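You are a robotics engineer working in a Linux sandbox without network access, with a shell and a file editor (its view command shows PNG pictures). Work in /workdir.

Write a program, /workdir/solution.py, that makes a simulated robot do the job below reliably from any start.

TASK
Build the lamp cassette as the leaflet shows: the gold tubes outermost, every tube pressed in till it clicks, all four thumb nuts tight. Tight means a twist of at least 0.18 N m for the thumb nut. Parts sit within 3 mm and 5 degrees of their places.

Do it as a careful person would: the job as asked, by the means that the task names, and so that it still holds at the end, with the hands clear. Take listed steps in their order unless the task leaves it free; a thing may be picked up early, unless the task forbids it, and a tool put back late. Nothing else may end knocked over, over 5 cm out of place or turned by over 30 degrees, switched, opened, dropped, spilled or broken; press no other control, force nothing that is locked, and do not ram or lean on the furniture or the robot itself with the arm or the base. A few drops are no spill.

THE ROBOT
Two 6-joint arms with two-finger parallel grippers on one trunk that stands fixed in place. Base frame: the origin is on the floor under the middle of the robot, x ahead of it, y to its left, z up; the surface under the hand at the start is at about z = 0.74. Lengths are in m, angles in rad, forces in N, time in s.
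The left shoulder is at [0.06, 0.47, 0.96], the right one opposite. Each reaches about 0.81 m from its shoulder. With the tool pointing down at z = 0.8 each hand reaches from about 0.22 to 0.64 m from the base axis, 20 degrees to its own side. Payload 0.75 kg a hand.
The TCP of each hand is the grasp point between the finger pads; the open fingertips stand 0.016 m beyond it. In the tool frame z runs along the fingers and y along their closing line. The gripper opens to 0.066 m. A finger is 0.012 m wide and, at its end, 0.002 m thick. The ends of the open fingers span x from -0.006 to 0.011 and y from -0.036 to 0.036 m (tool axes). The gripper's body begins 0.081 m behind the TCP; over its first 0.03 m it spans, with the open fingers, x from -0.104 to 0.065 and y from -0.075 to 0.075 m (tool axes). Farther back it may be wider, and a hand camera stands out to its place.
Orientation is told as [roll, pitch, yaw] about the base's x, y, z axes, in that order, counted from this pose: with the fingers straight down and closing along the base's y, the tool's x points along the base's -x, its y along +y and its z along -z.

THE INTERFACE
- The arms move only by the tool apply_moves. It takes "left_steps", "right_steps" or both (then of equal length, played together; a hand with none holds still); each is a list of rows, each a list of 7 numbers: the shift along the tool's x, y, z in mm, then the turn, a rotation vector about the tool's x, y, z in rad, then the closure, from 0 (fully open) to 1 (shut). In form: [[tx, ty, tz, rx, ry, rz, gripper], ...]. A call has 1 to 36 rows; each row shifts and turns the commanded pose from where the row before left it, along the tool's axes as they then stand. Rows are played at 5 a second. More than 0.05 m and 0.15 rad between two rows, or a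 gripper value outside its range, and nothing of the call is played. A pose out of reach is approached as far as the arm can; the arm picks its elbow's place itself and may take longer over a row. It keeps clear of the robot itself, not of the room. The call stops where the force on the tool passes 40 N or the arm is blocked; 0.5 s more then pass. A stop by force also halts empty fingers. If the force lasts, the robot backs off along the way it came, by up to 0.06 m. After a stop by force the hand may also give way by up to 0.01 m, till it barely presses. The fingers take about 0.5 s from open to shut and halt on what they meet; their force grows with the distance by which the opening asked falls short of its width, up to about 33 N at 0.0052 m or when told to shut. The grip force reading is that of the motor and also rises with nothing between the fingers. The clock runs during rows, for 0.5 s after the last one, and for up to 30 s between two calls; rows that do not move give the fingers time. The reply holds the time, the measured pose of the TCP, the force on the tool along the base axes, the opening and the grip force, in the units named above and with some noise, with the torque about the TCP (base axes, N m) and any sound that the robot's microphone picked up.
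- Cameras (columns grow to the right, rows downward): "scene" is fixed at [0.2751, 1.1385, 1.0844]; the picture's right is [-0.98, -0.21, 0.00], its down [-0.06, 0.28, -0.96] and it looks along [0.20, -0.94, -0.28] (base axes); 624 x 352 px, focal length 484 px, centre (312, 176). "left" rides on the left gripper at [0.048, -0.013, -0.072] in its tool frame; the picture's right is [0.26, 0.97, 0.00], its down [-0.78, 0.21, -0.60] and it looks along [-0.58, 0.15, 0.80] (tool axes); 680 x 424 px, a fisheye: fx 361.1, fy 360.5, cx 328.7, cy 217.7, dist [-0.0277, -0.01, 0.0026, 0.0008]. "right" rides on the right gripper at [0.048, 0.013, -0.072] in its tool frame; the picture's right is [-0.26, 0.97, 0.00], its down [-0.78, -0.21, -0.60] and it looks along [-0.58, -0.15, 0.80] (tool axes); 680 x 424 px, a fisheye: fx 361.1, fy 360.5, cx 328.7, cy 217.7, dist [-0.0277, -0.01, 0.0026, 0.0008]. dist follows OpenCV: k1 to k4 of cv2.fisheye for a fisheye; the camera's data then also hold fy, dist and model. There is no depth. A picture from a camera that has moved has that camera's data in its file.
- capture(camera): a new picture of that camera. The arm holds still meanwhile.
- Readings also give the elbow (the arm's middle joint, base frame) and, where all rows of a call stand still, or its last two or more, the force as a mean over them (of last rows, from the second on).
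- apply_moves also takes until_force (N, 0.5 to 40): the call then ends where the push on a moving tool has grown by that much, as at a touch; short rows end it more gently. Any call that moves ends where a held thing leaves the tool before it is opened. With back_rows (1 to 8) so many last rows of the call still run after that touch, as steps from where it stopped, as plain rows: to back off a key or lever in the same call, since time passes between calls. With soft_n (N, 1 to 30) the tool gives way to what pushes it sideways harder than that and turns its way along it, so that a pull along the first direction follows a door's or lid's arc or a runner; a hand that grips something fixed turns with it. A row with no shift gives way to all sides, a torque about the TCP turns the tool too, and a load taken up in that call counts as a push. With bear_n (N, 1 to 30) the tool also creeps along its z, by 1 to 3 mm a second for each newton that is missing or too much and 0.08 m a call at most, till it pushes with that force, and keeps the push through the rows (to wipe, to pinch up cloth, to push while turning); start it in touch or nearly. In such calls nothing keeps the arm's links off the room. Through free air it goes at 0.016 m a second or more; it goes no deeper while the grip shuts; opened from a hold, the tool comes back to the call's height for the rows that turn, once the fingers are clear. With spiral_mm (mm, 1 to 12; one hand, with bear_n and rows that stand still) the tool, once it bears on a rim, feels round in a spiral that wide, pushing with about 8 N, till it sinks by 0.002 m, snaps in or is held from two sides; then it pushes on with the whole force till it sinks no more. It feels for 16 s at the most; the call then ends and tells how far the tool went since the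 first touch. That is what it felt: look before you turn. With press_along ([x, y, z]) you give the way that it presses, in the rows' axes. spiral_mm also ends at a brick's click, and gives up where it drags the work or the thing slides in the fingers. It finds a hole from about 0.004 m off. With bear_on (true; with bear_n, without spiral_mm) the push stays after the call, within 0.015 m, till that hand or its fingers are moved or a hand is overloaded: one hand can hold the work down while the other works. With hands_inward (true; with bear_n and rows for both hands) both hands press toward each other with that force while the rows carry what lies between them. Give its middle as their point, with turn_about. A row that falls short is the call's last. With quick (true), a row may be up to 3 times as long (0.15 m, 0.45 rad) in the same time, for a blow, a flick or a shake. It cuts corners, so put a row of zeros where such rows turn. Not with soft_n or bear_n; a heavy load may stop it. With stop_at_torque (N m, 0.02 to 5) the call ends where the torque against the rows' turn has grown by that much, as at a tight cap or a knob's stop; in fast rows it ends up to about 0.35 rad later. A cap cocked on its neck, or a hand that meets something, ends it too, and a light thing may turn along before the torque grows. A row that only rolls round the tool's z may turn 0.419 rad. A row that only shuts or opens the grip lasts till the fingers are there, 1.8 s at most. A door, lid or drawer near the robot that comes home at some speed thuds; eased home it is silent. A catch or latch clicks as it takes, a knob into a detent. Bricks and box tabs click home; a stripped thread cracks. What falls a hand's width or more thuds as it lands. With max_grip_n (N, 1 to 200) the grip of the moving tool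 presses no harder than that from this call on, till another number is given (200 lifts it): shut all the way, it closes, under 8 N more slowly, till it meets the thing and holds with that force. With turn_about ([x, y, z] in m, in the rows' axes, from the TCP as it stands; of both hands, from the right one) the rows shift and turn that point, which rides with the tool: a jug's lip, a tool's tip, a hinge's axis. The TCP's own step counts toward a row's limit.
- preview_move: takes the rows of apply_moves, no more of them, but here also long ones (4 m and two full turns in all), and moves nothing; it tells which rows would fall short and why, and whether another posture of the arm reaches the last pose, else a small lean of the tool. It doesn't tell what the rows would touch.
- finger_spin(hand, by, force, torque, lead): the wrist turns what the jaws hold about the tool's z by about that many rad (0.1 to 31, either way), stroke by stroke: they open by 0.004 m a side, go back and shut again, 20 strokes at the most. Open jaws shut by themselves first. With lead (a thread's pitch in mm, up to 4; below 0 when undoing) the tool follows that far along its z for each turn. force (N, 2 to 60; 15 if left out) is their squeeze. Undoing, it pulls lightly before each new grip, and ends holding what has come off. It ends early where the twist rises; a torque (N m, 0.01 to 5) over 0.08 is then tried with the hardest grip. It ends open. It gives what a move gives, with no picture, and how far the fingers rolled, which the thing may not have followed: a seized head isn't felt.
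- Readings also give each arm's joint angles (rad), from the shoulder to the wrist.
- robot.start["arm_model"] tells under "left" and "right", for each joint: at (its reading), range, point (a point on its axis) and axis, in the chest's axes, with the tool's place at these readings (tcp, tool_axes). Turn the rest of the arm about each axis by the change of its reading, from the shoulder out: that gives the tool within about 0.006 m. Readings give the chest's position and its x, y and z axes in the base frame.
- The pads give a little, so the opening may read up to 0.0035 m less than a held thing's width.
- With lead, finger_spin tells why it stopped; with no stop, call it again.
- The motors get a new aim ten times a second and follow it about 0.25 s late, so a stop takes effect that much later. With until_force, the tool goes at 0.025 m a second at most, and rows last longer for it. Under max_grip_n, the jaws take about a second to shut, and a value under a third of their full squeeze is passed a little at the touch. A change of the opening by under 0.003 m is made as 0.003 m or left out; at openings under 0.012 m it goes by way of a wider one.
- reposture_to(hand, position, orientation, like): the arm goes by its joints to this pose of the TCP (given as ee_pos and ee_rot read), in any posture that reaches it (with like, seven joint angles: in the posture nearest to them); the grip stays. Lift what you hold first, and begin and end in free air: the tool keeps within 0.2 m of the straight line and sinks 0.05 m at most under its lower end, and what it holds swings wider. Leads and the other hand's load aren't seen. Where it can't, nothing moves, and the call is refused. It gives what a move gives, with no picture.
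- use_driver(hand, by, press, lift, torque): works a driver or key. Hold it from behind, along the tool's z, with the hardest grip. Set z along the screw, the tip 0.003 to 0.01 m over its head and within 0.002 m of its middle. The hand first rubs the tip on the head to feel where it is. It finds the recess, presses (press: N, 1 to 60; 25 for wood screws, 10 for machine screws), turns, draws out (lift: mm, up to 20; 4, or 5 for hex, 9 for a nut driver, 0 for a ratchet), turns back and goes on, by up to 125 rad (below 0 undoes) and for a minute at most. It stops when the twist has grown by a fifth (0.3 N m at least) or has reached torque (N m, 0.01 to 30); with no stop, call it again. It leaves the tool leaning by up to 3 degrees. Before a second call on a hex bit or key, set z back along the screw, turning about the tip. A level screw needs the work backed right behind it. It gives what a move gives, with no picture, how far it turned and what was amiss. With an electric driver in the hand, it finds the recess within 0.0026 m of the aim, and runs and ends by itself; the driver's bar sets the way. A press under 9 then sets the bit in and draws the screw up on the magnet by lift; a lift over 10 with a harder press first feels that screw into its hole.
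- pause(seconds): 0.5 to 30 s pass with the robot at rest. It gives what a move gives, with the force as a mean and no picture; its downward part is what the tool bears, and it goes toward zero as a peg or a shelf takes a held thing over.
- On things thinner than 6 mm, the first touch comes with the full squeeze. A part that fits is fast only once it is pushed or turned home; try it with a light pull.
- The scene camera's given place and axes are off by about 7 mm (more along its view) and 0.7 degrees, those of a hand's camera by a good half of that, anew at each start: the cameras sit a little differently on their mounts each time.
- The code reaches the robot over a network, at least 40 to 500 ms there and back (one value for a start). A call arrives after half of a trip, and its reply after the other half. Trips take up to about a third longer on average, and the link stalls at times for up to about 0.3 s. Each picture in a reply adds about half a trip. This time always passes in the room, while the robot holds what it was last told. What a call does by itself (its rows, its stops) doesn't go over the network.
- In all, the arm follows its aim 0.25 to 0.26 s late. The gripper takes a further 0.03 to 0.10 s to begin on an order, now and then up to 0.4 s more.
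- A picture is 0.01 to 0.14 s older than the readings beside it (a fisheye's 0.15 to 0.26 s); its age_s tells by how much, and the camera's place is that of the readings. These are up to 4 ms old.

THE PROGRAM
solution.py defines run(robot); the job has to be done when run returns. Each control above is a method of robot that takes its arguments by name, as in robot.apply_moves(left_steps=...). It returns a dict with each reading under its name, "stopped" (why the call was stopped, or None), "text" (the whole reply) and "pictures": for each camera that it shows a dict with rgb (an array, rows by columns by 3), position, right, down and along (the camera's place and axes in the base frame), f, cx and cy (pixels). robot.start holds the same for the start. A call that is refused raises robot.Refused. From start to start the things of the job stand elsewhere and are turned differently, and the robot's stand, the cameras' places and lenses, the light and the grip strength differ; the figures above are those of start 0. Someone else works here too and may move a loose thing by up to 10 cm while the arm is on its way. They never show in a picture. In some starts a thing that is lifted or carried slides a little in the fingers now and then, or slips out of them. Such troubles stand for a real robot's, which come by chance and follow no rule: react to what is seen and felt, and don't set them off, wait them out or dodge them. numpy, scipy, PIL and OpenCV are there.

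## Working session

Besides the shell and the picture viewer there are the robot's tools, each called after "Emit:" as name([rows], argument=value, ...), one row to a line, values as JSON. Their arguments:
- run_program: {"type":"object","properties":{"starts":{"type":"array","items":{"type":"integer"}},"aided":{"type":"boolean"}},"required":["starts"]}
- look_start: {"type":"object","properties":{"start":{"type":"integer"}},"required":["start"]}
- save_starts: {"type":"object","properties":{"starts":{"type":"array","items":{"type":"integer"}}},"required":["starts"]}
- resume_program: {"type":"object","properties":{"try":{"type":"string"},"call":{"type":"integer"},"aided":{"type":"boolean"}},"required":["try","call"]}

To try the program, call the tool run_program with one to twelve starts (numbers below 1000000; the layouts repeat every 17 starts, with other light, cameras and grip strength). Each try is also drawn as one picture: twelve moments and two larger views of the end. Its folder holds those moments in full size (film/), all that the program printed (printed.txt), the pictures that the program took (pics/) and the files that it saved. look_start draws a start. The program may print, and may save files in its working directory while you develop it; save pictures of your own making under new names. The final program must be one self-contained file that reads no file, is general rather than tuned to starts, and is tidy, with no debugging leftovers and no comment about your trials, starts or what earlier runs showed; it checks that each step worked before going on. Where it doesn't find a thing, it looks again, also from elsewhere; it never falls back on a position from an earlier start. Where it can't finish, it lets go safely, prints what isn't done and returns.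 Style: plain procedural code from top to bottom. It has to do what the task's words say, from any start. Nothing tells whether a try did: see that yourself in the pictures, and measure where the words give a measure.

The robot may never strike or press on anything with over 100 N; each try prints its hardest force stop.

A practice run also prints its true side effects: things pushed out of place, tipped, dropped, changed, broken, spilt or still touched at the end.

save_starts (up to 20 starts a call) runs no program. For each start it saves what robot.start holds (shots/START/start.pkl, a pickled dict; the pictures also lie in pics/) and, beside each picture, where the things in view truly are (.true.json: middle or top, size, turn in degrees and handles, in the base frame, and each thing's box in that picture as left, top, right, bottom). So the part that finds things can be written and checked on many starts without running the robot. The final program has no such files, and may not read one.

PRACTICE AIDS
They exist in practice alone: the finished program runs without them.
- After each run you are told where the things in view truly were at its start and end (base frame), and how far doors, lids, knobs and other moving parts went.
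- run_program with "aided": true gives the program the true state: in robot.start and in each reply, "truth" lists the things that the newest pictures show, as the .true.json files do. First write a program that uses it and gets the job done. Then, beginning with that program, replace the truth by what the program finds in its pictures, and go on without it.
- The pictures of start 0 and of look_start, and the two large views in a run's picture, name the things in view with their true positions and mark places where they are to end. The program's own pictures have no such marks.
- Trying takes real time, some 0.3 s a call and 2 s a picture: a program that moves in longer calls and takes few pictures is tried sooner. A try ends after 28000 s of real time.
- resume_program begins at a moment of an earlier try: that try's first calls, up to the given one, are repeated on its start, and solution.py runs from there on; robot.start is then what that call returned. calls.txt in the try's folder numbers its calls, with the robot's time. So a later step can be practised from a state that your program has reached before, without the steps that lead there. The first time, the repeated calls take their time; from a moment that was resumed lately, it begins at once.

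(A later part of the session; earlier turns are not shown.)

View /workdir/v/sc0.png

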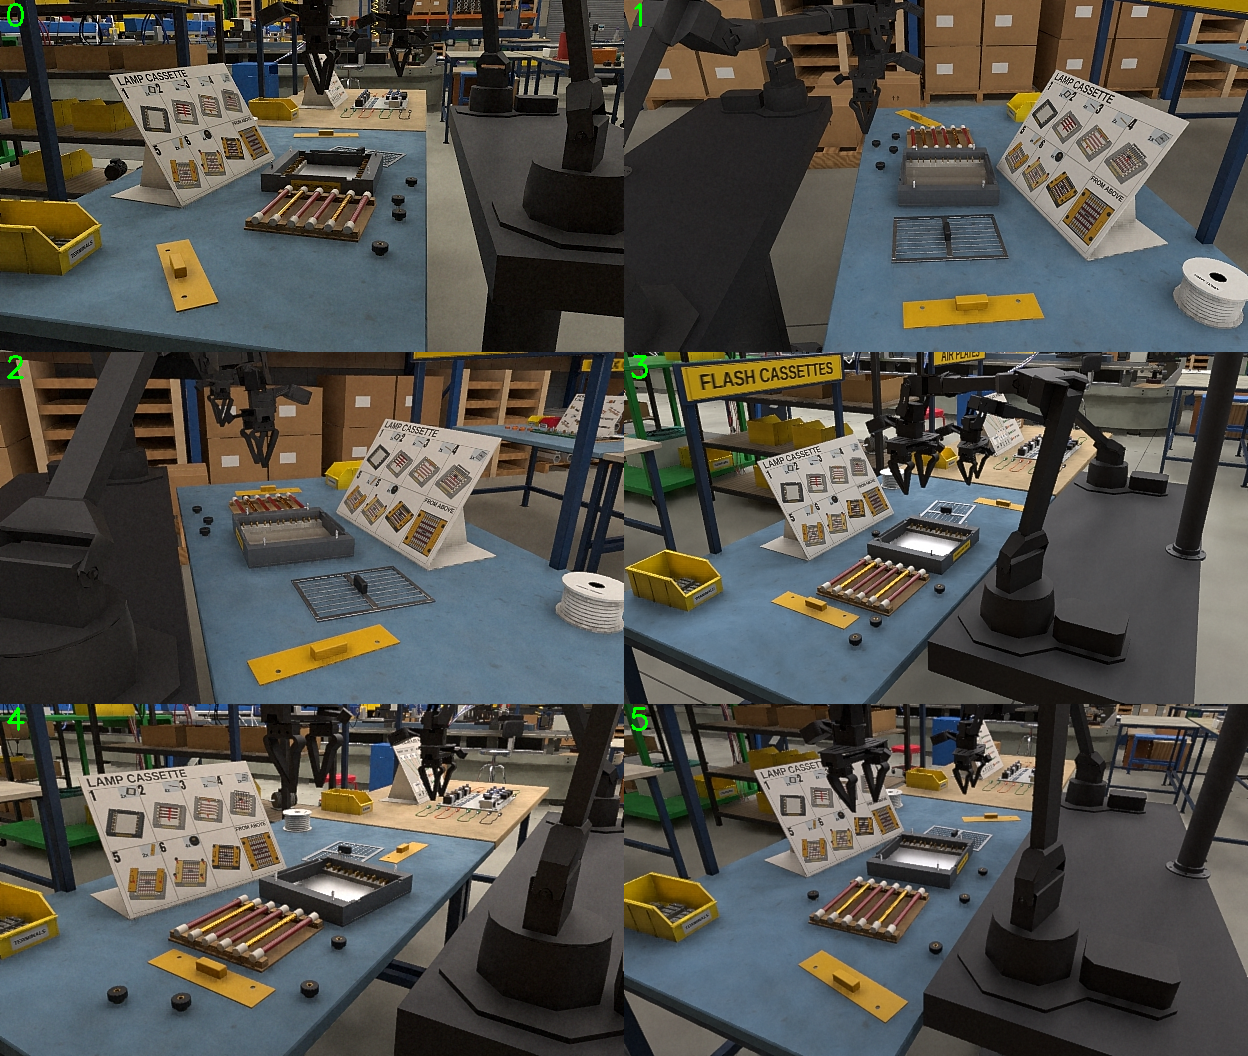

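View /workdir/v/sc1.png

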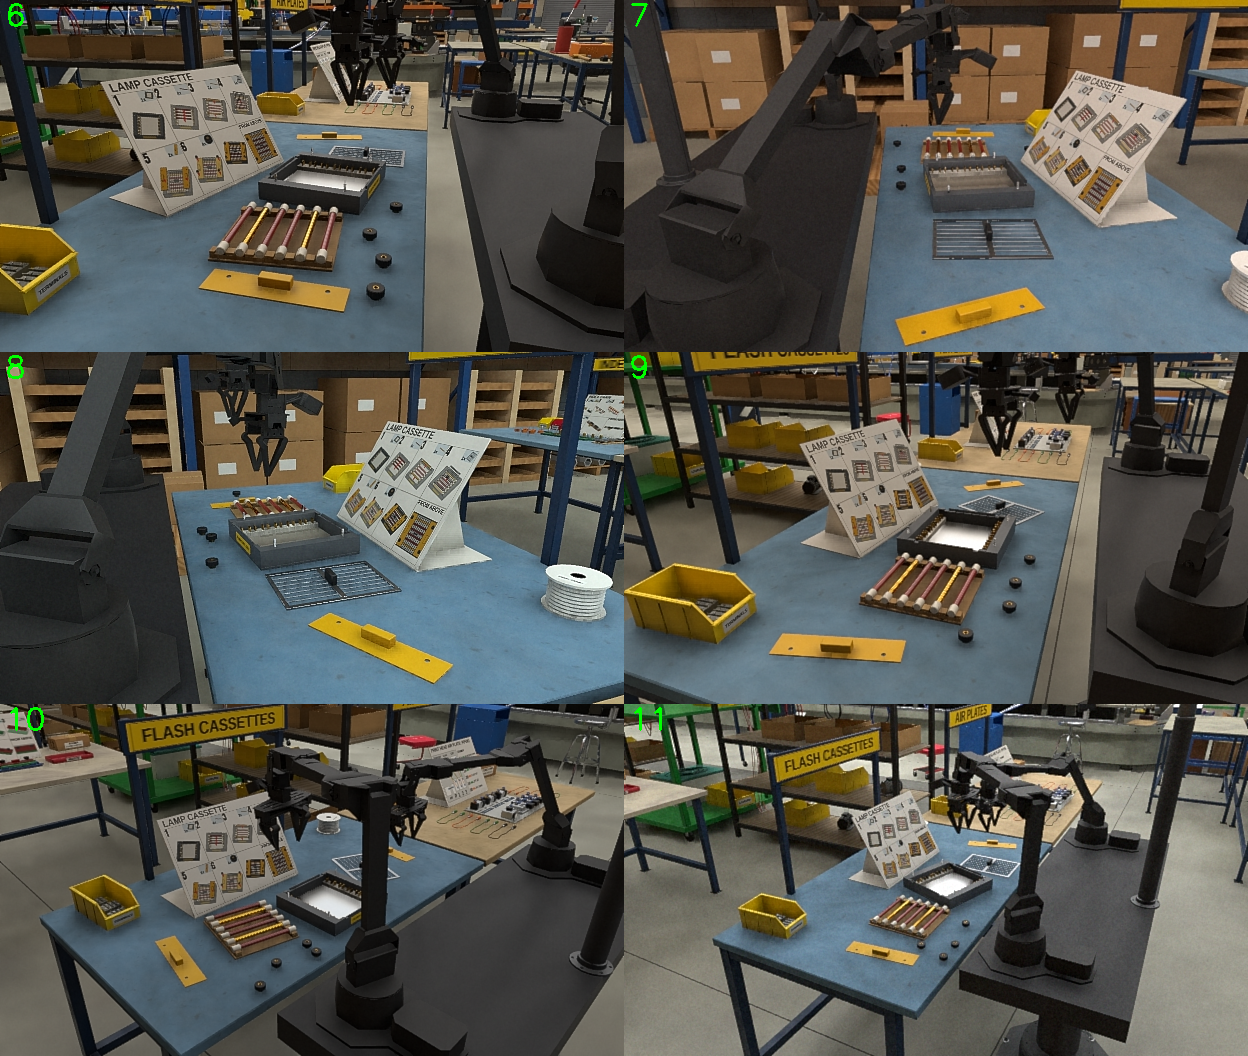

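View /workdir/v/sc2.png

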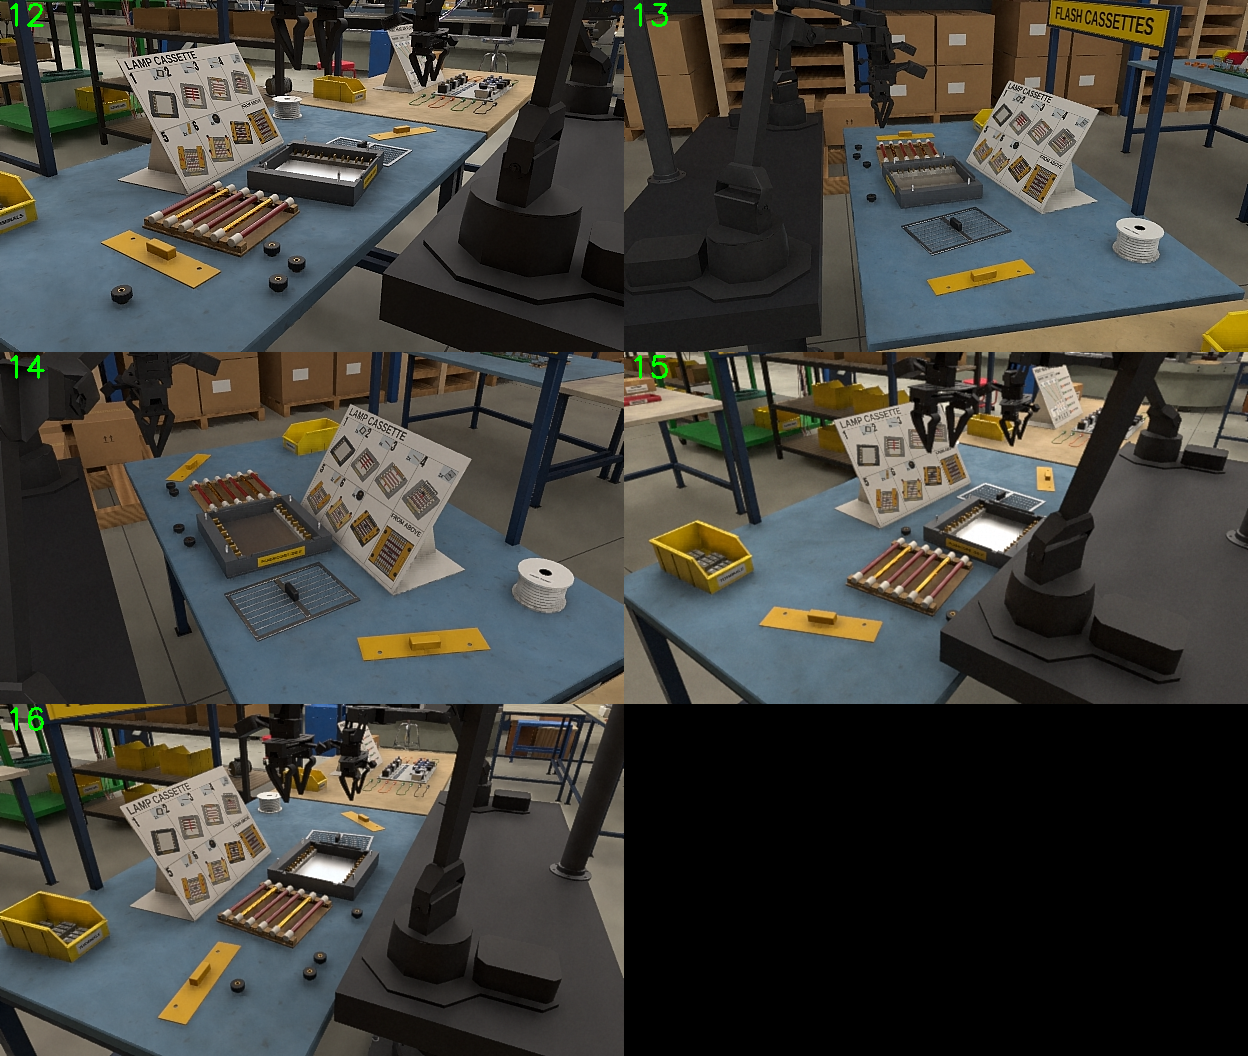

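```bash
cd /workdir; mkdir -p dev; cat > dev/lib0.py <<'E'
import numpy as np, cv2, pickle, time
from scipy.spatial.transform import Rotation as Rot
R0=np.diag([-1.,1,-1])
def rpy2R(r): return Rot.from_euler('xyz',r).as_matrix()@R0
def R2rpy(R): return Rot.from_matrix(R@R0).as_euler('xyz')
S={}
LOG=[]
def note(r,tag=''):
    S['r']=r
    LOG.append((tag,r))
    return r
def pose(h):
    r=S['r']; return np.array(r[h+'_ee_pos']),rpy2R(r[h+'_ee_rot'])
def init(robot):
    S['robot']=robot; note(robot.start,'start')
    for h in('left','right'):
        S[h]=list(pose(h))+[0.0]
def rows_to(h,p,R,g=None,step=0.03,turn=0.12):
    p0,R_0,g0=S[h]
    g=g0 if g is None else g
    rv=Rot.from_matrix(R_0.T@R).as_rotvec()
    n=int(max(1,np.ceil(np.linalg.norm(p-p0)/step),np.ceil(np.linalg.norm(rv)/turn)))
    rows=[];Rc=R_0
    for i in range(n):
        d=Rc.T@(p-p0)/n*1000
        rows.append([*map(float,d),*map(float,rv/n),float(g)])
        Rc=Rc@Rot.from_rotvec(rv/n).as_matrix()
    S[h]=[p.copy(),R.copy(),g]
    return rows
def go(h,p,rpy,g=None,tag='',**k):
    R=rpy2R(rpy) if np.ndim(rpy)==1 else rpy
    rows=rows_to(h,np.array(p,float),R,g,**{a:k.pop(a) for a in('step','turn') if a in k})
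    t=time.time()
    r=note(S['robot'].apply_moves(**{h+'_steps':rows},**k),tag)
    pm,Rm=pose(h)
    print(tag,'t',r['time'],'cmd',np.round(p,4),'err',np.round((pm-p)*1000,1),np.round(np.degrees(Rot.from_matrix(Rm@R.T).as_rotvec()),2),'F',r[h+'_ft_force'],r['stopped'],list(r.get('pictures',{})),round(time.time()-t,1))
    return r
def cap(c,tag=''):
    r=S['robot'].capture(camera=c); LOG.append((tag,r)); return r
def dump(n='log.pkl'):
    pickle.dump(LOG,open(n,'wb'))
E
cat dev/lib0.py > solution.py; cat >> solution.py <<'E'
def run(robot):
    init(robot)
    r=go('right',[0.33,-0.25,1.0],[0,0,0])
    print(r['text'])
    r=go('left',[0.48,0.15,1.0],[0,-0.5,0])
    print(r.keys())
    r=cap('left'); print(r['text']); print(r.keys())
    go('left',[0.60,0.16,1.0],[0,-0.5,0]); cap('left')
    go('left',[0.62,0.0,1.0],[0,-0.5,0]); cap('left')
    go('left',[0.60,0.0,0.92],[0,-0.5,0]); cap('left')
    go('left',[0.60,0.16,0.92],[0,-0.5,0]); cap('left')
    go('left',[0.40,0.05,0.92],[0,0,0]); cap('left')
    go('left',[0.48,0.05,0.90],[0,0.3,0]); cap('left')
    go('left',[0.48,0.05,0.85],[0,0,0]); cap('left')
    go('left',[0.48,0.05,0.85],[0,0,1.57]); cap('left')
    go('left',[0.48,0.05,0.85],[0,0,1.57],1); cap('left')
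    dump()
E
```

```text
(no output)
```

Emit:
run_program(starts=[0], aided=true)

```text
start 0: the program ran to its end; ended at 23 s after 21 calls; force stops 0; side effects: none; picture: runs/003_start0/film.png
truly, at the start (base frame, m): cassette housing middle [0.486, 0.05, 0.771], turned 180.0 degrees; wire guard middle [0.435, -0.199, 0.753], turned -107.0 degrees; end cover middle [0.608, 0.548, 0.75], turned 36.0 degrees; end cover middle [0.589, -0.47, 0.75], turned 101.0 degrees; gold quartz tube middle [0.411, 0.293, 0.761], turned -94.0 degrees; ruby quartz tube middle [0.377, 0.295, 0.761], turned -94.0 degrees; ruby quartz tube middle [0.445, 0.29, 0.761], turned -94.0 degrees; ruby quartz tube middle [0.546, 0.283, 0.761], turned -94.0 degrees; ruby quartz tube middle [0.478, 0.288, 0.761], turned -94.0 degrees; gold quartz tube middle [0.512, 0.286, 0.761], turned -94.0 degrees; thumb nut middle [0.324, 0.428, 0.749], turned -132.0 degrees; thumb nut middle [0.308, 0.189, 0.749], turned 96.0 degrees; thumb nut middle [0.285, 0.055, 0.749], turned -25.0 degrees; thumb nut middle [0.302, 0.272, 0.749], turned 18.0 degrees; lamp cradle middle [0.463, 0.289, 0.749], turned -94.0 degrees; cassette leaflet middle [0.797, 0.073, 0.873], turned -100.0 degrees
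truly, at the end (base frame, m): cassette housing middle [0.486, 0.05, 0.771], turned 180.0 degrees; wire guard middle [0.435, -0.199, 0.753], turned -107.0 degrees; end cover middle [0.608, 0.548, 0.75], turned 36.0 degrees; end cover middle [0.589, -0.47, 0.75], turned 101.0 degrees; gold quartz tube middle [0.411, 0.293, 0.761], turned -94.0 degrees; ruby quartz tube middle [0.377, 0.295, 0.761], turned -94.0 degrees; ruby quartz tube middle [0.445, 0.29, 0.761], turned -94.0 degrees; ruby quartz tube middle [0.546, 0.283, 0.761], turned -94.0 degrees; ruby quartz tube middle [0.478, 0.288, 0.761], turned -94.0 degrees; gold quartz tube middle [0.512, 0.286, 0.761], turned -94.0 degrees; thumb nut middle [0.324, 0.428, 0.749], turned -132.0 degrees; thumb nut middle [0.308, 0.189, 0.749], turned 96.0 degrees; thumb nut middle [0.285, 0.055, 0.749], turned -25.0 degrees; thumb nut middle [0.302, 0.272, 0.749], turned 18.0 degrees; lamp cradle middle [0.463, 0.289, 0.749], turned -94.0 degrees; cassette leaflet middle [0.797, 0.073, 0.873], turned -100.0 degrees
 t 1.7 cmd [ 0.33 -0.25  1.  ] err [-0.4  4.1 -3.9] [-0.51  0.92 -0.11] F [10.7, 9.0, 3.4] None [] 1.1
time: 1.7
left_ee_pos: [0.4486, 0.2911, 0.9968]
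left_ee_rot: [0.007, 0.012, -0.002]
left_ft_force: [-3.7, 3.1, -2.2]
left_torque: [-0.16, -0.11, -0.04]
left_grip_width: 0.066
left_finger_force: 0.1
left_joint angles: [0.433, 0.255, 0.0, 1.447, 0.0, 1.454, 0.429]
left_elbow: [0.181, 0.414, 1.2351]
right_ee_pos: [0.3296, -0.2459, 0.9961]
right_ee_rot: [-0.009, 0.016, -0.002]
right_ft_force: [10.7, 9.0, 3.4]
right_torque: [-0.23, 0.27, 0.01]
right_grip_width: 0.066
right_finger_force: 0.0
right_joint angles: [0.691, 0.005, 0.0, 1.78, 0.003, 1.374, 0.693]
right_elbow: [0.1071, -0.431, 1.2601]
right joints allow a turn about the tool's z of: [2.269, -3.665]
chest position: [-0.0002, 0.0002, 0.9601]
chest axes: [[1.0, 0.0, 0.0], [0.0, 1.0, 0.0], [0.0, 0.0, 1.0]]
 t 3.5 cmd [0.48 0.15 1.  ] err [-2.5  3.5 -0.7] [0.15 0.34 0.2 ] F [-10.2, 9.8, -3.9] None [] 1.1
dict_keys(['stopped', 'text', 'time', 'left_ee_pos', 'left_ee_rot', 'left_ft_force', 'left_torque', 'left_grip_width', 'left_finger_force', 'left_joint angles', 'left_elbow', 'right_ee_pos', 'right_ee_rot', 'right_ft_force', 'right_torque', 'right_grip_width', 'right_finger_force', 'right_joint angles', 'right_elbow', "left joints allow a turn about the tool's z of", 'chest position', 'chest axes', 'truth', 'pictures'])
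taken
dict_keys(['stopped', 'text', 'taken', 'truth', 'pictures'])
 t 5.5 cmd [0.6  0.16 1.  ] err [-2.6 -0.1  0. ] [ 0.1  -0.17 -0.12] F [-19.5, 14.9, -8.0] None [] 1.1
 t 7.1 cmd [0.62 0.   1.  ] err [-16.2 124.9  -9.1] [0.61 0.86 0.15] F [2.9, -1.5, 1.3] None [] 0.8
 t 8.8 cmd [0.6  0.   0.92] err [-16.3 125.5 -13.5] [ 0.97  1.26 -0.  ] F [15.2, -12.1, 1.4] None [] 0.9
 t 11.0 cmd [0.6  0.16 0.92] err [-14.5 121.3 -13.4] [0.71 1.37 0.09] F [16.5, -8.0, -0.9] None [] 1.3
 t 13.7 cmd [0.4  0.05 0.92] err [-12.8 125.2  -8.9] [ 1.03  0.11 -0.12] F [8.7, -7.4, -3.3] None [] 1.5
 t 15.3 cmd [0.48 0.05 0.9 ] err [-16.6 124.4   5.4] [ 0.22 -0.8  -0.07] F [-18.1, 11.5, -2.7] None [] 0.9
 t 17.2 cmd [0.48 0.05 0.85] err [-16.8 126.5 -11.2] [ 0.92  1.32 -0.01] F [17.1, -11.5, -2.2] None [] 1.1
 t 21.0 cmd [0.48 0.05 0.85] err [-16.5 126.6 -11.5] [ 0.92  0.8  -0.22] F [3.9, -2.6, -4.2] None [] 2.4
 t 22.7 cmd [0.48 0.05 0.85] err [-16.9 126.2 -11.1] [0.8  0.92 0.06] F [11.3, -8.3, -3.3] None [] 1.0
```

```bash
cd /workdir; ls runs/003_start0 runs/003_start0/*/; cat runs/003_start0/calls.txt | cut -c1-200; python3 -c "
import pickle
L=pickle.load(open('runs/003_start0/log.pkl','rb'))
for t,r in L[4:9]:
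    print(r['text']); print(r.get('truth') and r['truth'][:1] if isinstance(r.get('truth'),list) else r.get('truth')); print()
"
```

```text
runs/003_start0:
calls.txt
film
film.png
log.pkl
pics
printed.txt
solution.py

runs/003_start0/film/:
00_0s.png
01_0s.png
02_6s.png
03_6s.png
04_11s.png
05_11s.png
06_17s.png
07_17s.png
08_23s.png
09_23s.png
10_23s.png
11_23s.png

runs/003_start0/pics/:
000_left.json
000_left.png
000_right.json
000_right.png
000_scene.json
000_scene.png
003_left.json
003_left.png
006_left.json
006_left.png
008_left.json
008_left.png
010_left.json
010_left.png
013_left.json
013_left.png
015_left.json
015_left.png
017_left.json
017_left.png
020_left.json
020_left.png
022_left.json
022_left.png
025_left.json
025_left.png
1 1.7 s apply_moves
2 3.5 s apply_moves
3 3.7 s capture
4 5.5 s apply_moves
5 5.7 s capture
6 7.1 s apply_moves
7 7.3 s capture
8 8.8 s apply_moves
9 9.0 s capture
10 11.0 s apply_moves
11 11.2 s capture
12 13.7 s apply_moves
13 13.8 s capture
14 15.3 s apply_moves
15 15.5 s capture
16 17.2 s apply_moves
17 17.4 s capture
18 21.0 s apply_moves
19 21.2 s capture
20 22.7 s apply_moves
21 22.9 s capture
time: 5.5
left_ee_pos: [0.5974, 0.1599, 1.0]
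left_ee_rot: [0.002, -0.503, -0.003]
left_ft_force: [-19.5, 14.9, -8.0]
left_torque: [-0.08, -0.23, -0.03]
left_grip_width: 0.066
left_finger_force: 0.1
left_joint angles: [0.613, 0.707, 0.0, 0.777, -0.297, 1.248, 0.644]
left_elbow: [0.2571, 0.3319, 1.149]
right_ee_pos: [0.3292, -0.2467, 0.9958]
right_ee_rot: [-0.007, 0.012, -0.002]
right_ft_force: [9.0, 6.3, 2.6]
right_torque: [-0.15, 0.27, -0.04]
right_grip_width: 0.066
right_finger_force: 0.0
right_joint angles: [0.691, 0.0, 0.0, 1.787, 0.003, 1.37, 0.691]
right_elbow: [0.1061, -0.4321, 1.2599]
left joints allow a turn about the tool's z of: [3.665, -2.269]
chest position: [-0.0002, 0.0002, 0.9601]
chest axes: [[1.0, 0.0, 0.0], [0.0, 1.0, 0.0], [0.0, 0.0, 1.0]]
[{'name': 'cassette housing', 'centre': [0.486, 0.05, 0.771], 'size': [0.25, 0.234, 0.063], 'yaw': 180.0, 'tilt': 0, 'foot_top_z': [0.74, 0.803]}]

taken
[{'name': 'cassette housing', 'centre': [0.486, 0.05, 0.771], 'size': [0.25, 0.234, 0.063], 'yaw': 180.0, 'tilt': 0, 'foot_top_z': [0.74, 0.803]}]

time: 7.1
left_ee_pos: [0.6038, 0.1249, 0.9909]
left_ee_rot: [0.012, -0.485, -0.003]
left_ft_force: [2.9, -1.5, 1.3]
left_torque: [0.1, 0.37, 0.04]
left_grip_width: 0.066
left_finger_force: 0.0
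left_joint angles: [0.656, 0.984, 0.0, 0.278, -0.297, 1.494, 0.62]
left_elbow: [0.2839, 0.2971, 1.0759]
left hand out of reach, approached as far as the arm can: row 2 (row 2: the arm is stretched; short by 0.018 m and 0.0 rad)
right_ee_pos: [0.3291, -0.2469, 0.9958]
right_ee_rot: [-0.007, 0.012, -0.002]
right_ft_force: [7.6, 6.6, 1.2]
right_torque: [-0.16, 0.23, 0.01]
right_grip_width: 0.066
right_finger_force: 0.0
right_joint angles: [0.691, 0.0, 0.0, 1.787, 0.003, 1.37, 0.691]
right_elbow: [0.1061, -0.4321, 1.2599]
left joints allow a turn about the tool's z of: [3.665, -2.443]
chest position: [-0.0002, 0.0002, 0.9601]
chest axes: [[1.0, 0.0, 0.0], [0.0, 1.0, 0.0], [0.0, 0.0, 1.0]]
[{'name': 'cassette housing', 'centre': [0.486, 0.05, 0.771], 'size': [0.25, 0.234, 0.063], 'yaw': 180.0, 'tilt': 0, 'foot_top_z': [0.74, 0.803]}]

taken
[{'name': 'cassette housing', 'centre': [0.486, 0.05, 0.771], 'size': [0.25, 0.234, 0.063], 'yaw': 180.0, 'tilt': 0, 'foot_top_z': [0.74, 0.803]}]

time: 8.8
left_ee_pos: [0.5837, 0.1255, 0.9065]
left_ee_rot: [0.019, -0.478, -0.009]
left_ft_force: [15.2, -12.1, 1.4]
left_torque: [0.1, 0.31, 0.09]
left_grip_width: 0.066
left_finger_force: 0.0
left_joint angles: [0.677, 0.803, 0.0, 0.908, -0.346, 1.082, 0.784]
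left_elbow: [0.2602, 0.3088, 1.126]
right_ee_pos: [0.329, -0.247, 0.9958]
right_ee_rot: [-0.007, 0.012, -0.002]
right_ft_force: [6.7, 6.5, 1.5]
right_torque: [-0.12, 0.21, -0.01]
right_grip_width: 0.066
right_finger_force: 0.2
right_joint angles: [0.691, -0.002, 0.0, 1.789, 0.003, 1.368, 0.691]
right_elbow: [0.1061, -0.4321, 1.2599]
left joints allow a turn about the tool's z of: [3.84, -2.269]
chest position: [-0.0002, 0.0002, 0.9601]
chest axes: [[1.0, 0.0, 0.0], [0.0, 1.0, 0.0], [0.0, 0.0, 1.0]]
[{'name': 'cassette housing', 'centre': [0.486, 0.05, 0.771], 'size': [0.25, 0.234, 0.063], 'yaw': 180.0, 'tilt': 0, 'foot_top_z': [0.74, 0.803]}]
```

View /workdir/runs/003_start0/film.png

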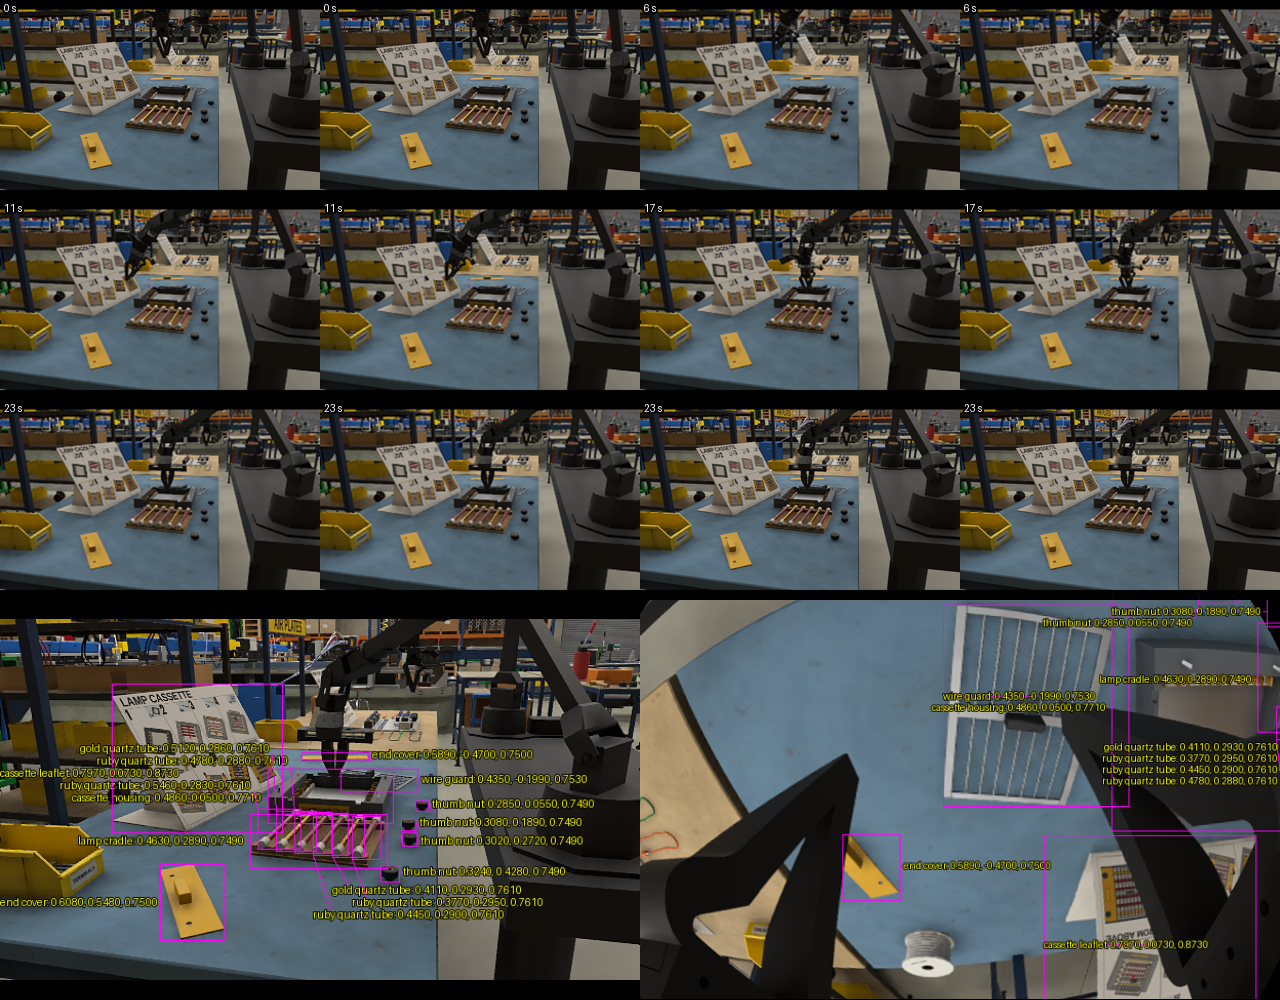

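```bash
cd /workdir; cat > dev/sheet.py <<'E'
import sys,cv2,numpy as np
# sheet.py out cols scale rot files...
out,cols,sc,rot=sys.argv[1],int(sys.argv[2]),float(sys.argv[3]),int(sys.argv[4])
ims=[]
for f in sys.argv[5:]:
    im=cv2.imread(f)
    if rot: im=im[::-1,::-1].copy()
    im=cv2.resize(im,None,fx=sc,fy=sc,interpolation=cv2.INTER_CUBIC if sc>1 else cv2.INTER_AREA)
    cv2.putText(im,f.split('/')[-1][:-4],(4,14),0,0.45,(0,255,0),1)
    ims.append(im)
H=max(i.shape[0] for i in ims);W=max(i.shape[1] for i in ims)
ims=[cv2.copyMakeBorder(i,0,H-i.shape[0],0,W-i.shape[1],0) for i in ims]
while len(ims)%cols: ims.append(ims[0]*0)
cv2.imwrite(out,np.vstack([np.hstack(ims[i:i+cols]) for i in range(0,len(ims),cols)]))
E
python3 dev/sheet.py v/a.png 2 1 1 runs/003_start0/pics/0{03,06,08,10,13,15}_left.png
```

```text
(no output)
```

View /workdir/v/a.png

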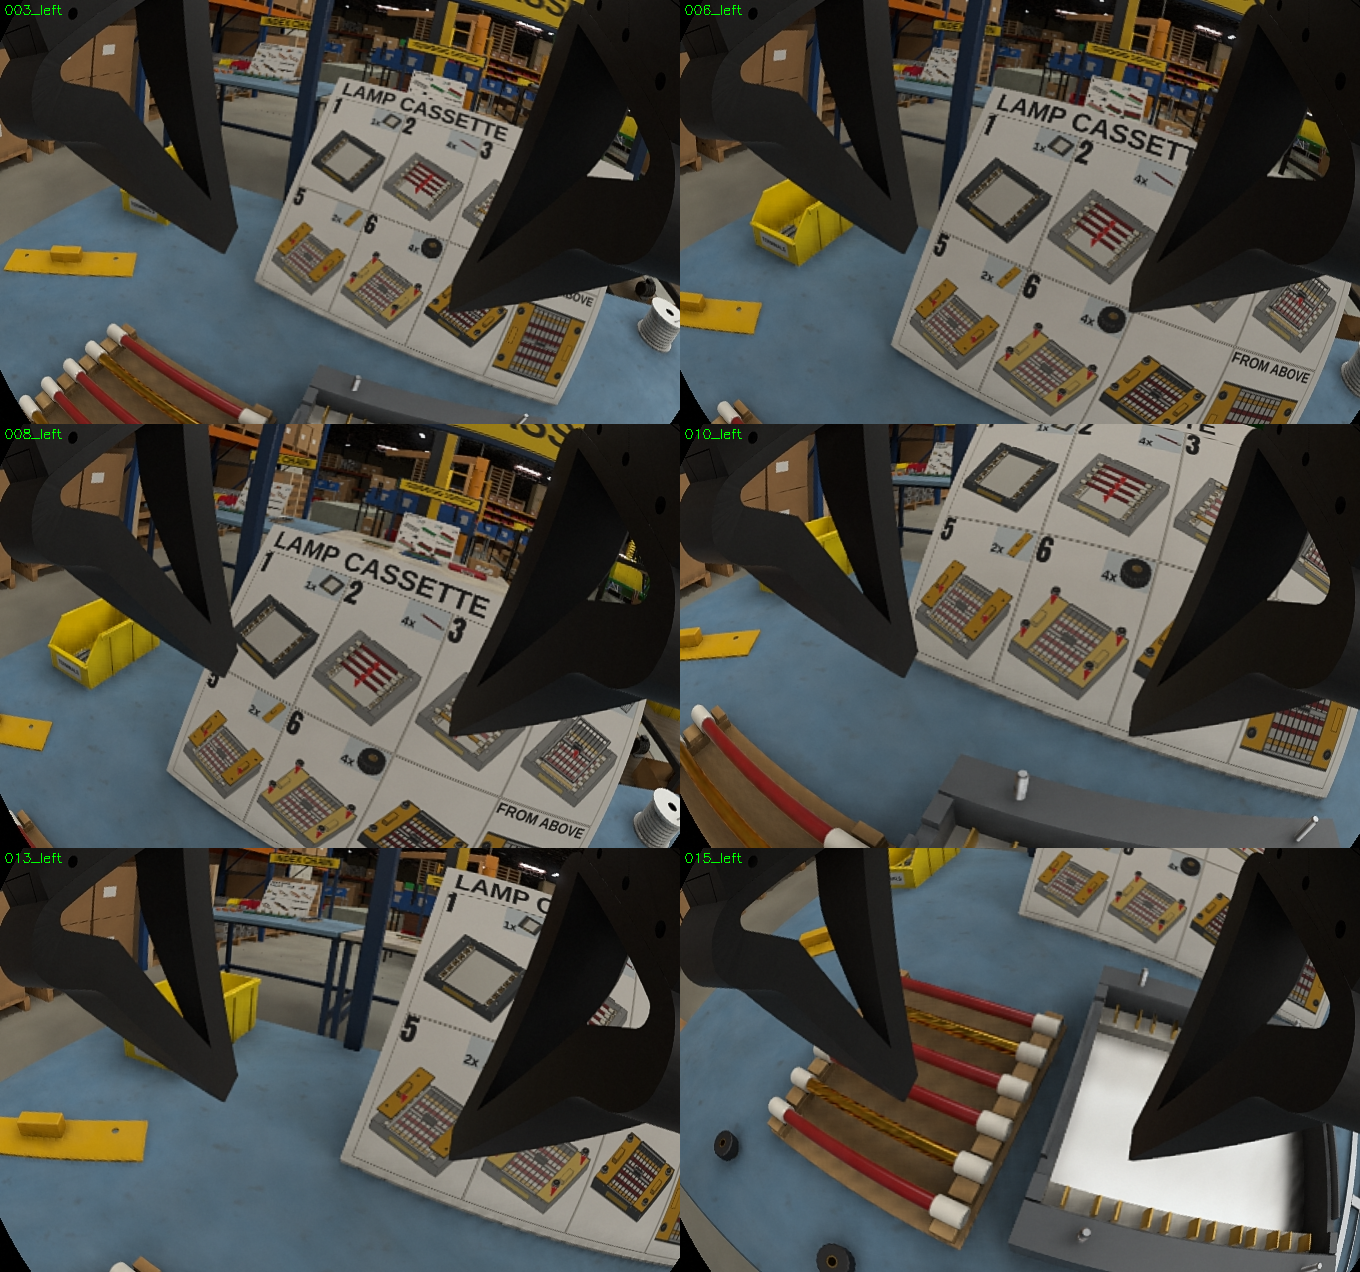

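```bash
cd /workdir; python3 dev/sheet.py v/a.png 2 1 1 runs/003_start0/pics/0{17,20,22,25}_left.png
```

```text
(no output)
```

View /workdir/v/a.png

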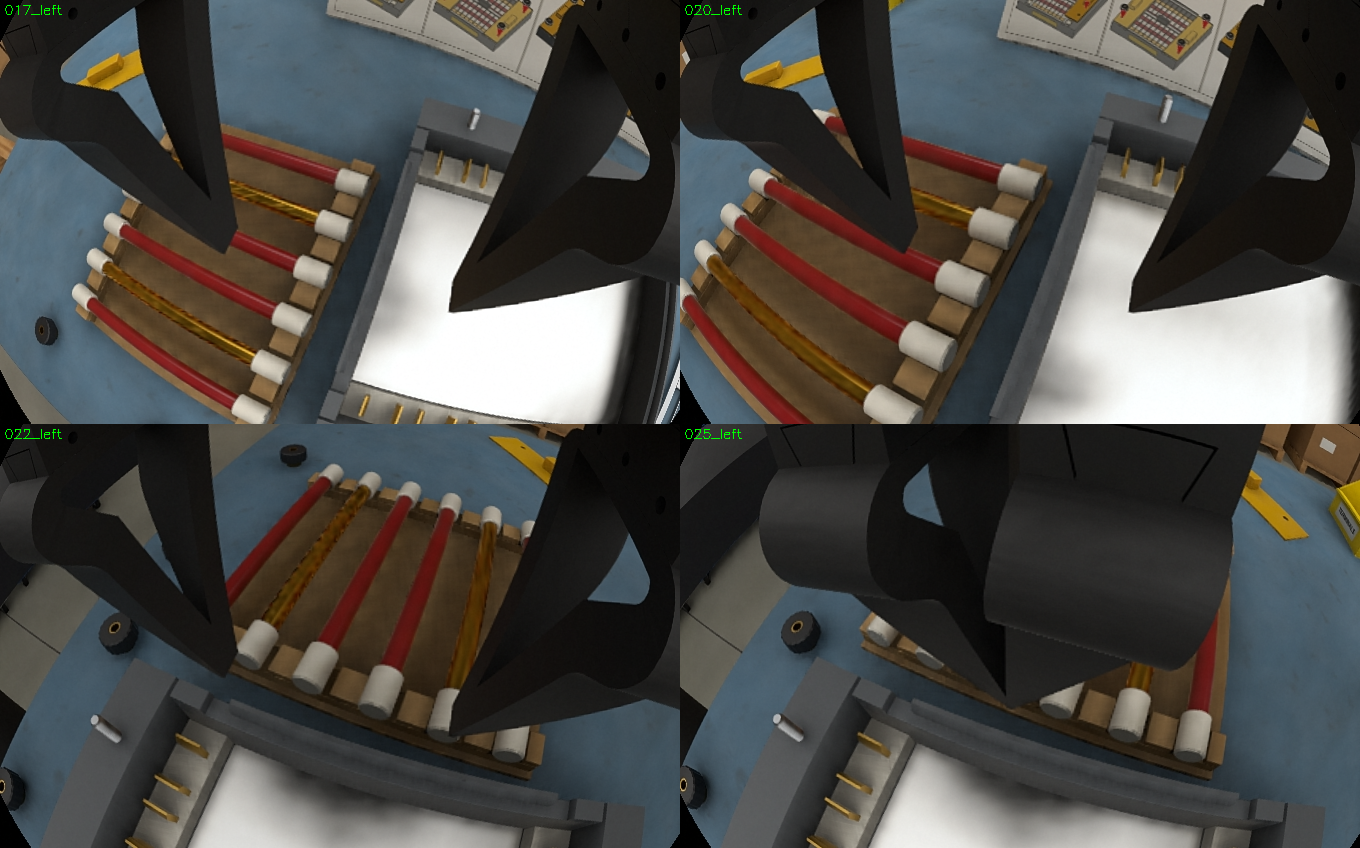

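```bash
cd /workdir; cat > dev/kin.py <<'E'
import numpy as np
from scipy.spatial.transform import Rotation as Rot
R0=np.diag([-1.,1,-1])
def rv2R(v): 
    import cv2
    return cv2.Rodrigues(np.asarray(v,float))[0]
def R2rv(R): return Rot.from_matrix(R).as_rotvec()
def rpy2R(r): return Rot.from_euler('xyz',r).as_matrix()@R0
def R2rpy(R): return Rot.from_matrix(R@R0).as_euler('xyz')
J6=[0,1,3,4,5,6]
def make_arm(start,h):
    m=start['arm_model'][h]; c=np.array([0,0,0.96])
    ax=np.array(m['axis'])[J6]; ax/=np.linalg.norm(ax,axis=1)[:,None]
    U,_,V=np.linalg.svd(np.array(m['tool_axes']).T)
    return dict(at=np.array(m['at'])[J6],pt=np.array(m['point'])[J6]+c,ax=ax,p=np.array(m['tcp'])+c,R=U@V,rng=np.array(m['range'])[J6])
def fk(A,q,full=False):
    R=np.eye(3);t=np.zeros(3);P=[];W=[]
    for i in range(6):
        P.append(R@A['pt'][i]+t);W.append(R@A['ax'][i])
        Ri=rv2R(A['ax'][i]*(q[i]-A['at'][i]))
        t=t+R@(A['pt'][i]-Ri@A['pt'][i]);R=R@Ri
    p=R@A['p']+t;R=R@A['R']
    if not full: return p,R
    P=np.array(P);W=np.array(W)
    return p,R,np.vstack([np.cross(W,p-P).T,W.T]),P,W
def ik(A,p,R,q,n=40):
    q=np.array(q,float)
    for i in range(n):
        p1,R1,J,_,_=fk(A,q,True)
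        e=np.r_[p-p1,0.2*R2rv(R@R1.T)];J[3:]*=0.2
        if np.linalg.norm(e)<1e-6: break
        d=J.T@np.linalg.solve(J@J.T+1e-6*np.eye(6),e)
        d*=min(1,0.3/np.abs(d).max())
        q=np.clip(q+d,A['rng'][:,0],A['rng'][:,1])
    return q,np.linalg.norm(e)
E
cat > dev/t1.py <<'E'
import sys; sys.path.insert(0,'dev')
from kin import *
import pickle
np.set_printoptions(precision=4,suppress=True,linewidth=160)
L=pickle.load(open('runs/003_start0/log.pkl','rb'))
A=make_arm(L[0][1],'left')
for t,r in L:
    if 'left_ee_pos' not in r: continue
    q=np.array(r['left_joint angles'])[J6]
    p,R=fk(A,q)
    q2,e=ik(A,np.array(r['left_ee_pos']),rpy2R(r['left_ee_rot']),q)
    print((p-r['left_ee_pos'])*1000,R2rv(R@rpy2R(r['left_ee_rot']).T),q2-q)
print(fk(A,np.zeros(6),True))
A=make_arm(L[0][1],'right')
print(fk(A,np.zeros(6),True))
E
python3 dev/t1.py
```

```text
[ 0.3196  0.2771 -0.3283] [ 0.0011 -0.0007  0.0008] [ 0.0003 -0.0006 -0.0002  0.0012  0.001  -0.0006]
[-0.1386 -0.6002 -0.5283] [-0.0009  0.0003 -0.0012] [-0.0009 -0.0006 -0.0009 -0.001   0.0016  0.0004]
[ 0.0346 -0.2178  0.6269] [-0.0015 -0.0014 -0.0006] [-0.0002  0.0011  0.      0.      0.0011  0.    ]
[-0.056  0.032  0.472] [ 0.0003 -0.0012 -0.0017] [-0.0001  0.0016 -0.0017  0.0004  0.0014  0.0014]
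[-0.1276  0.3104  0.0324] [-0.0006  0.     -0.0001] [ 0.0005  0.0167 -0.0333 -0.0003  0.0163 -0.0046]
[ 0.2014  0.3036 -0.2669] [-0.0011 -0.0002  0.0022] [ 0.0006  0.0001 -0.0011  0.0001  0.0012 -0.0022]
[ 0.2546 -0.2195  0.5418] [ 0.0002 -0.0019 -0.0016] [-0.0003  0.0006  0.0003  0.0008  0.001   0.0008]
[0.2065 0.2242 0.1133] [0.0001 0.0003 0.0005] [ 0.0008 -0.0001  0.0005 -0.0002 -0.0007  0.0003]
[0.1785 0.1318 0.0736] [-0.0008 -0.      0.0001] [ 0.0006  0.0001  0.0001 -0.0005  0.0002  0.0007]
[-0.628  -0.3649 -0.4729] [-0.0001  0.0011 -0.0003] [-0.001  -0.0003 -0.0012 -0.0008  0.0007 -0.0004]
[-0.0054  0.0792 -0.1116] [-0.001   0.001   0.0004] [ 0.0007 -0.0001 -0.0001 -0.0015  0.0001  0.0008]
[ 0.167  -0.0371 -0.0138] [-0.0017 -0.0003  0.0006] [ 0.0006  0.0003 -0.0005 -0.0013  0.0015  0.0005]
(array([0.1195, 0.47  , 1.7597]), array([[ 1.    ,  0.0006, -0.0007],
       [-0.0006,  1.    , -0.    ],
       [ 0.0007,  0.    ,  1.    ]]), array([[-0.    ,  0.7997,  0.4997, -0.    ,  0.1997, -0.    ],
       [-0.0595,  0.0001,  0.    ,  0.0001,  0.    ,  0.0001],
       [-0.    , -0.0595,  0.0001,  0.    ,  0.0001,  0.    ],
       [ 0.    , -0.0001, -0.0001, -0.0001, -0.0001, -0.0001],
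       [ 0.    ,  1.    ,  1.    ,  0.0001,  1.    ,  0.0001],
       [-1.    ,  0.    ,  0.    , -1.    ,  0.0001, -1.    ]]), array([[0.06  , 0.47  , 0.912 ],
       [0.06  , 0.47  , 0.96  ],
       [0.1196, 0.47  , 1.26  ],
       [0.1196, 0.47  , 1.46  ],
       [0.1196, 0.47  , 1.56  ],
       [0.1197, 0.47  , 1.6647]]), array([[ 0.    ,  0.    , -1.    ],
       [-0.0001,  1.    ,  0.    ],
       [-0.0001,  1.    ,  0.    ],
       [-0.0001,  0.0001, -1.    ],
       [-0.0001,  1.    ,  0.0001],
       [-0.0001,  0.0001, -1.    ]]))
(array([ 0.1195, -0.47  ,  1.7597]), array([[ 1.    , -0.0007, -0.0009],
       [ 0.0007,  1.    ,  0.    ],
       [ 0.0009, -0.    ,  1.    ]]), array([[ 0.    ,  0.7997,  0.4997,  0.0001,  0.1997,  0.0001],
       [ 0.0595,  0.    ,  0.    , -0.0001, -0.    , -0.    ],
       [-0.    , -0.0595,  0.0001,  0.    ,  0.0001,  0.    ],
       [ 0.    , -0.    , -0.    , -0.0001,  0.    , -0.0001],
       [ 0.    ,  1.    ,  1.    , -0.    ,  1.    ,  0.    ],
       [ 1.    ,  0.    ,  0.    ,  1.    ,  0.    ,  1.    ]]), array([[ 0.06  , -0.47  ,  0.9119],
       [ 0.06  , -0.47  ,  0.96  ],
       [ 0.1195, -0.47  ,  1.26  ],
       [ 0.1196, -0.47  ,  1.46  ],
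       [ 0.1195, -0.47  ,  1.56  ],
       [ 0.1195, -0.47  ,  1.6647]]), array([[ 0.    ,  0.    ,  1.    ],
       [-0.    ,  1.    ,  0.    ],
       [-0.    ,  1.    ,  0.    ],
       [-0.0001, -0.    ,  1.    ],
       [ 0.    ,  1.    ,  0.    ],
       [-0.0001,  0.    ,  1.    ]]))
```

```bash
cd /workdir; cat dev/kin.py > dev/lib1.py; cat >> dev/lib1.py <<'E'
import cv2,pickle,time
np.set_printoptions(precision=4,suppress=True,linewidth=160)
S={}
LOG=[]
def note(r,tag=''):
    S['r']=r
    LOG.append((tag,r,{h:[np.copy(x) for x in S[h]] for h in('left','right') if h in S}))
    return r
def pose(h):
    r=S['r']; return np.array(r[h+'_ee_pos']),rpy2R(r[h+'_ee_rot'])
def joints(h): return np.array(S['r'][h+'_joint angles'])[J6]
def init(robot):
    S['robot']=robot; S['r']=robot.start
    for h in('left','right'):
        S[h]=list(pose(h))+[0.0]
        if 'arm_model' in robot.start: S['A'+h]=make_arm(robot.start,h)
    note(robot.start,'start')
def rows_to(h,p,R,g=None,step=0.03,turn=0.12):
    p0,R_0,g0=S[h]
    g=g0 if g is None else g
    rv=R2rv(R_0.T@R)
    n=int(max(1,np.ceil(np.linalg.norm(p-p0)/step),np.ceil(np.linalg.norm(rv)/turn)))
    rows=[];Rc=R_0;q=joints(h);ok=True
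    for i in range(n):
        d=Rc.T@(p-p0)/n*1000
        rows.append([*map(float,d),*map(float,rv/n),float(g)])
        Rc=Rc@rv2R(rv/n)
        q,e=ik(S['A'+h],p0+(p-p0)*(i+1)/n,Rc,q)
        if e>1e-3 or q[2]<0.4: ok=False
    if not ok: return None
    S[h]=[p.copy(),R.copy(),g]
    return rows
def go(h,p,rpy,g=None,tag='',still=0,**k):
    R=rpy2R(rpy) if np.ndim(rpy)==1 else rpy
    p=np.array(p,float)
    rows=rows_to(h,p,R,g,**{a:k.pop(a) for a in('step','turn') if a in k})
    if rows is None:
        print(tag,'UNREACHABLE',p,R2rpy(R)); return None
    rows+=[[0,0,0,0,0,0,rows[-1][6]]]*still
    for i in range(0,len(rows),36):
        r=note(S['robot'].apply_moves(**{h+'_steps':rows[i:i+36]},**k),tag)
    pm,Rm=pose(h)
    print(tag,'t',r['time'],'cmd',np.round(p,4),'err',np.round((pm-p)*1000,1),np.round(np.degrees(R2rv(Rm@R.T)),2),'F',r[h+'_ft_force'],'w',r[h+'_grip_width'],r['stopped'],extra(r))
    return r
def extra(r):
    return [l for l in r['text'].split('\n') if not l.startswith(('time','left_','right_','chest','left joints allow','right joints allow'))]
def cap(c,tag=''):
    r=S['robot'].capture(camera=c); LOG.append((tag,r,{h:[np.copy(x) for x in S[h]] for h in('left','right')})); return r
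def dump(n='log.pkl'):
    pickle.dump(LOG,open(n,'wb'))
def look(h,pt,dist,yaw,pitch,roll=0,tag='',zmin=0.83):
    """Put the point at the given distance on the camera's ray a little above the fingertips."""
    R=rpy2R([roll,pitch,yaw]); s=-1 if h=='left' else 1
    c=np.array([0.048,0.013*s,-0.072]); d=np.array([-0.33,-0.09*s,0.94])
    p=np.array(pt)-R@(c+d*dist)
    if p[2]<zmin: print('low',p); return
    if go(h,p,R,tag=tag,still=2): cap(h,tag)
E
cat dev/lib1.py > solution.py; cat >> solution.py <<'E'
def run(robot):
    init(robot)
    go('right',[0.30,-0.35,1.0],[0,0,0])
    H=np.array([0.325,0.153,0.78])
    for yaw in (0,-0.8,-1.57,-2.3,-1.2,-0.4,0.4,0.9,1.57,0.7):
        look('left',H,0.36,yaw,0.3,tag='H')
        look('left',H,0.27,yaw,0.0,tag='H')
    go('left',[0.33,0.15,0.92],[0,0,0])
    for off,yaw in [((0.09,0.06),0),((0.09,0.0),0),((0.09,-0.06),0),((0.09,-0.08),-0.8),((0,-0.1),-1.57),((-0.09,-0.08),-1.57),((-0.09,-0.06),-2.3),((-0.09,0.0),-1.57),((-0.09,0.06),-1.57),((-0.09,0.0),0),((0.09,0.0),0.7),((0.09,0.08),1.3),((0,0.1),1.57),((-0.09,0.08),1.57),((-0.09,0.08),2.2),((0,0),1)]:
        look('left',H+[*off,0],0.15,yaw,0.0,tag='Hc')
    go('left',[0.33,0.25,0.95],[0,0,0])
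    for yaw in (0,0.8,1.57,0,-0.8,-1.57):
        look('left',[0.383,0.408,0.76],0.28,yaw,0.1,tag='T')
        look('left',[0.383,0.408,0.76],0.16,yaw,0.1,tag='T',zmin=0.81)
    go('left',[0.33,0.4,0.92],[0,0,0])
    for yaw,pit in ((0,0.2),(0.8,0),(0,-0.3)):
        look('left',[0.51,0.266,0.75],0.13,yaw,pit,tag='N',zmin=0.79)
    go('left',[0.40,0.4,0.92],[0,0,0])
    for yaw in (0,0.8,1.57,0,-0.8):
        look('left',[0.426,0.629,0.75],0.25,yaw,0.1,tag='C')
        look('left',[0.426,0.629,0.75],0.15,yaw,0.0,tag='C',zmin=0.80)
    go('left',[0.35,0.45,1.0],[0,0,0])
    go('right',[0.35,-0.15,1.0],[0,0,0])
    for yaw in (0,0.8,1.57,0.4,-0.8,-1.4):
        look('right',[0.407,-0.073,0.75],0.30,yaw,0.1,tag='G')
        look('right',[0.407,-0.073,0.75],0.18,yaw,0.0,tag='G',zmin=0.83)
    go('right',[0.35,-0.15,1.0],[0,0,0])
    for y,z in((-0.06,0.92),(0.02,0.92),(-0.06,0.85)):
        go('right',[0.53,y,z],[0,-0.6,0],still=2); cap('right','L')
    dump()
E
```

```text
(no output)
```

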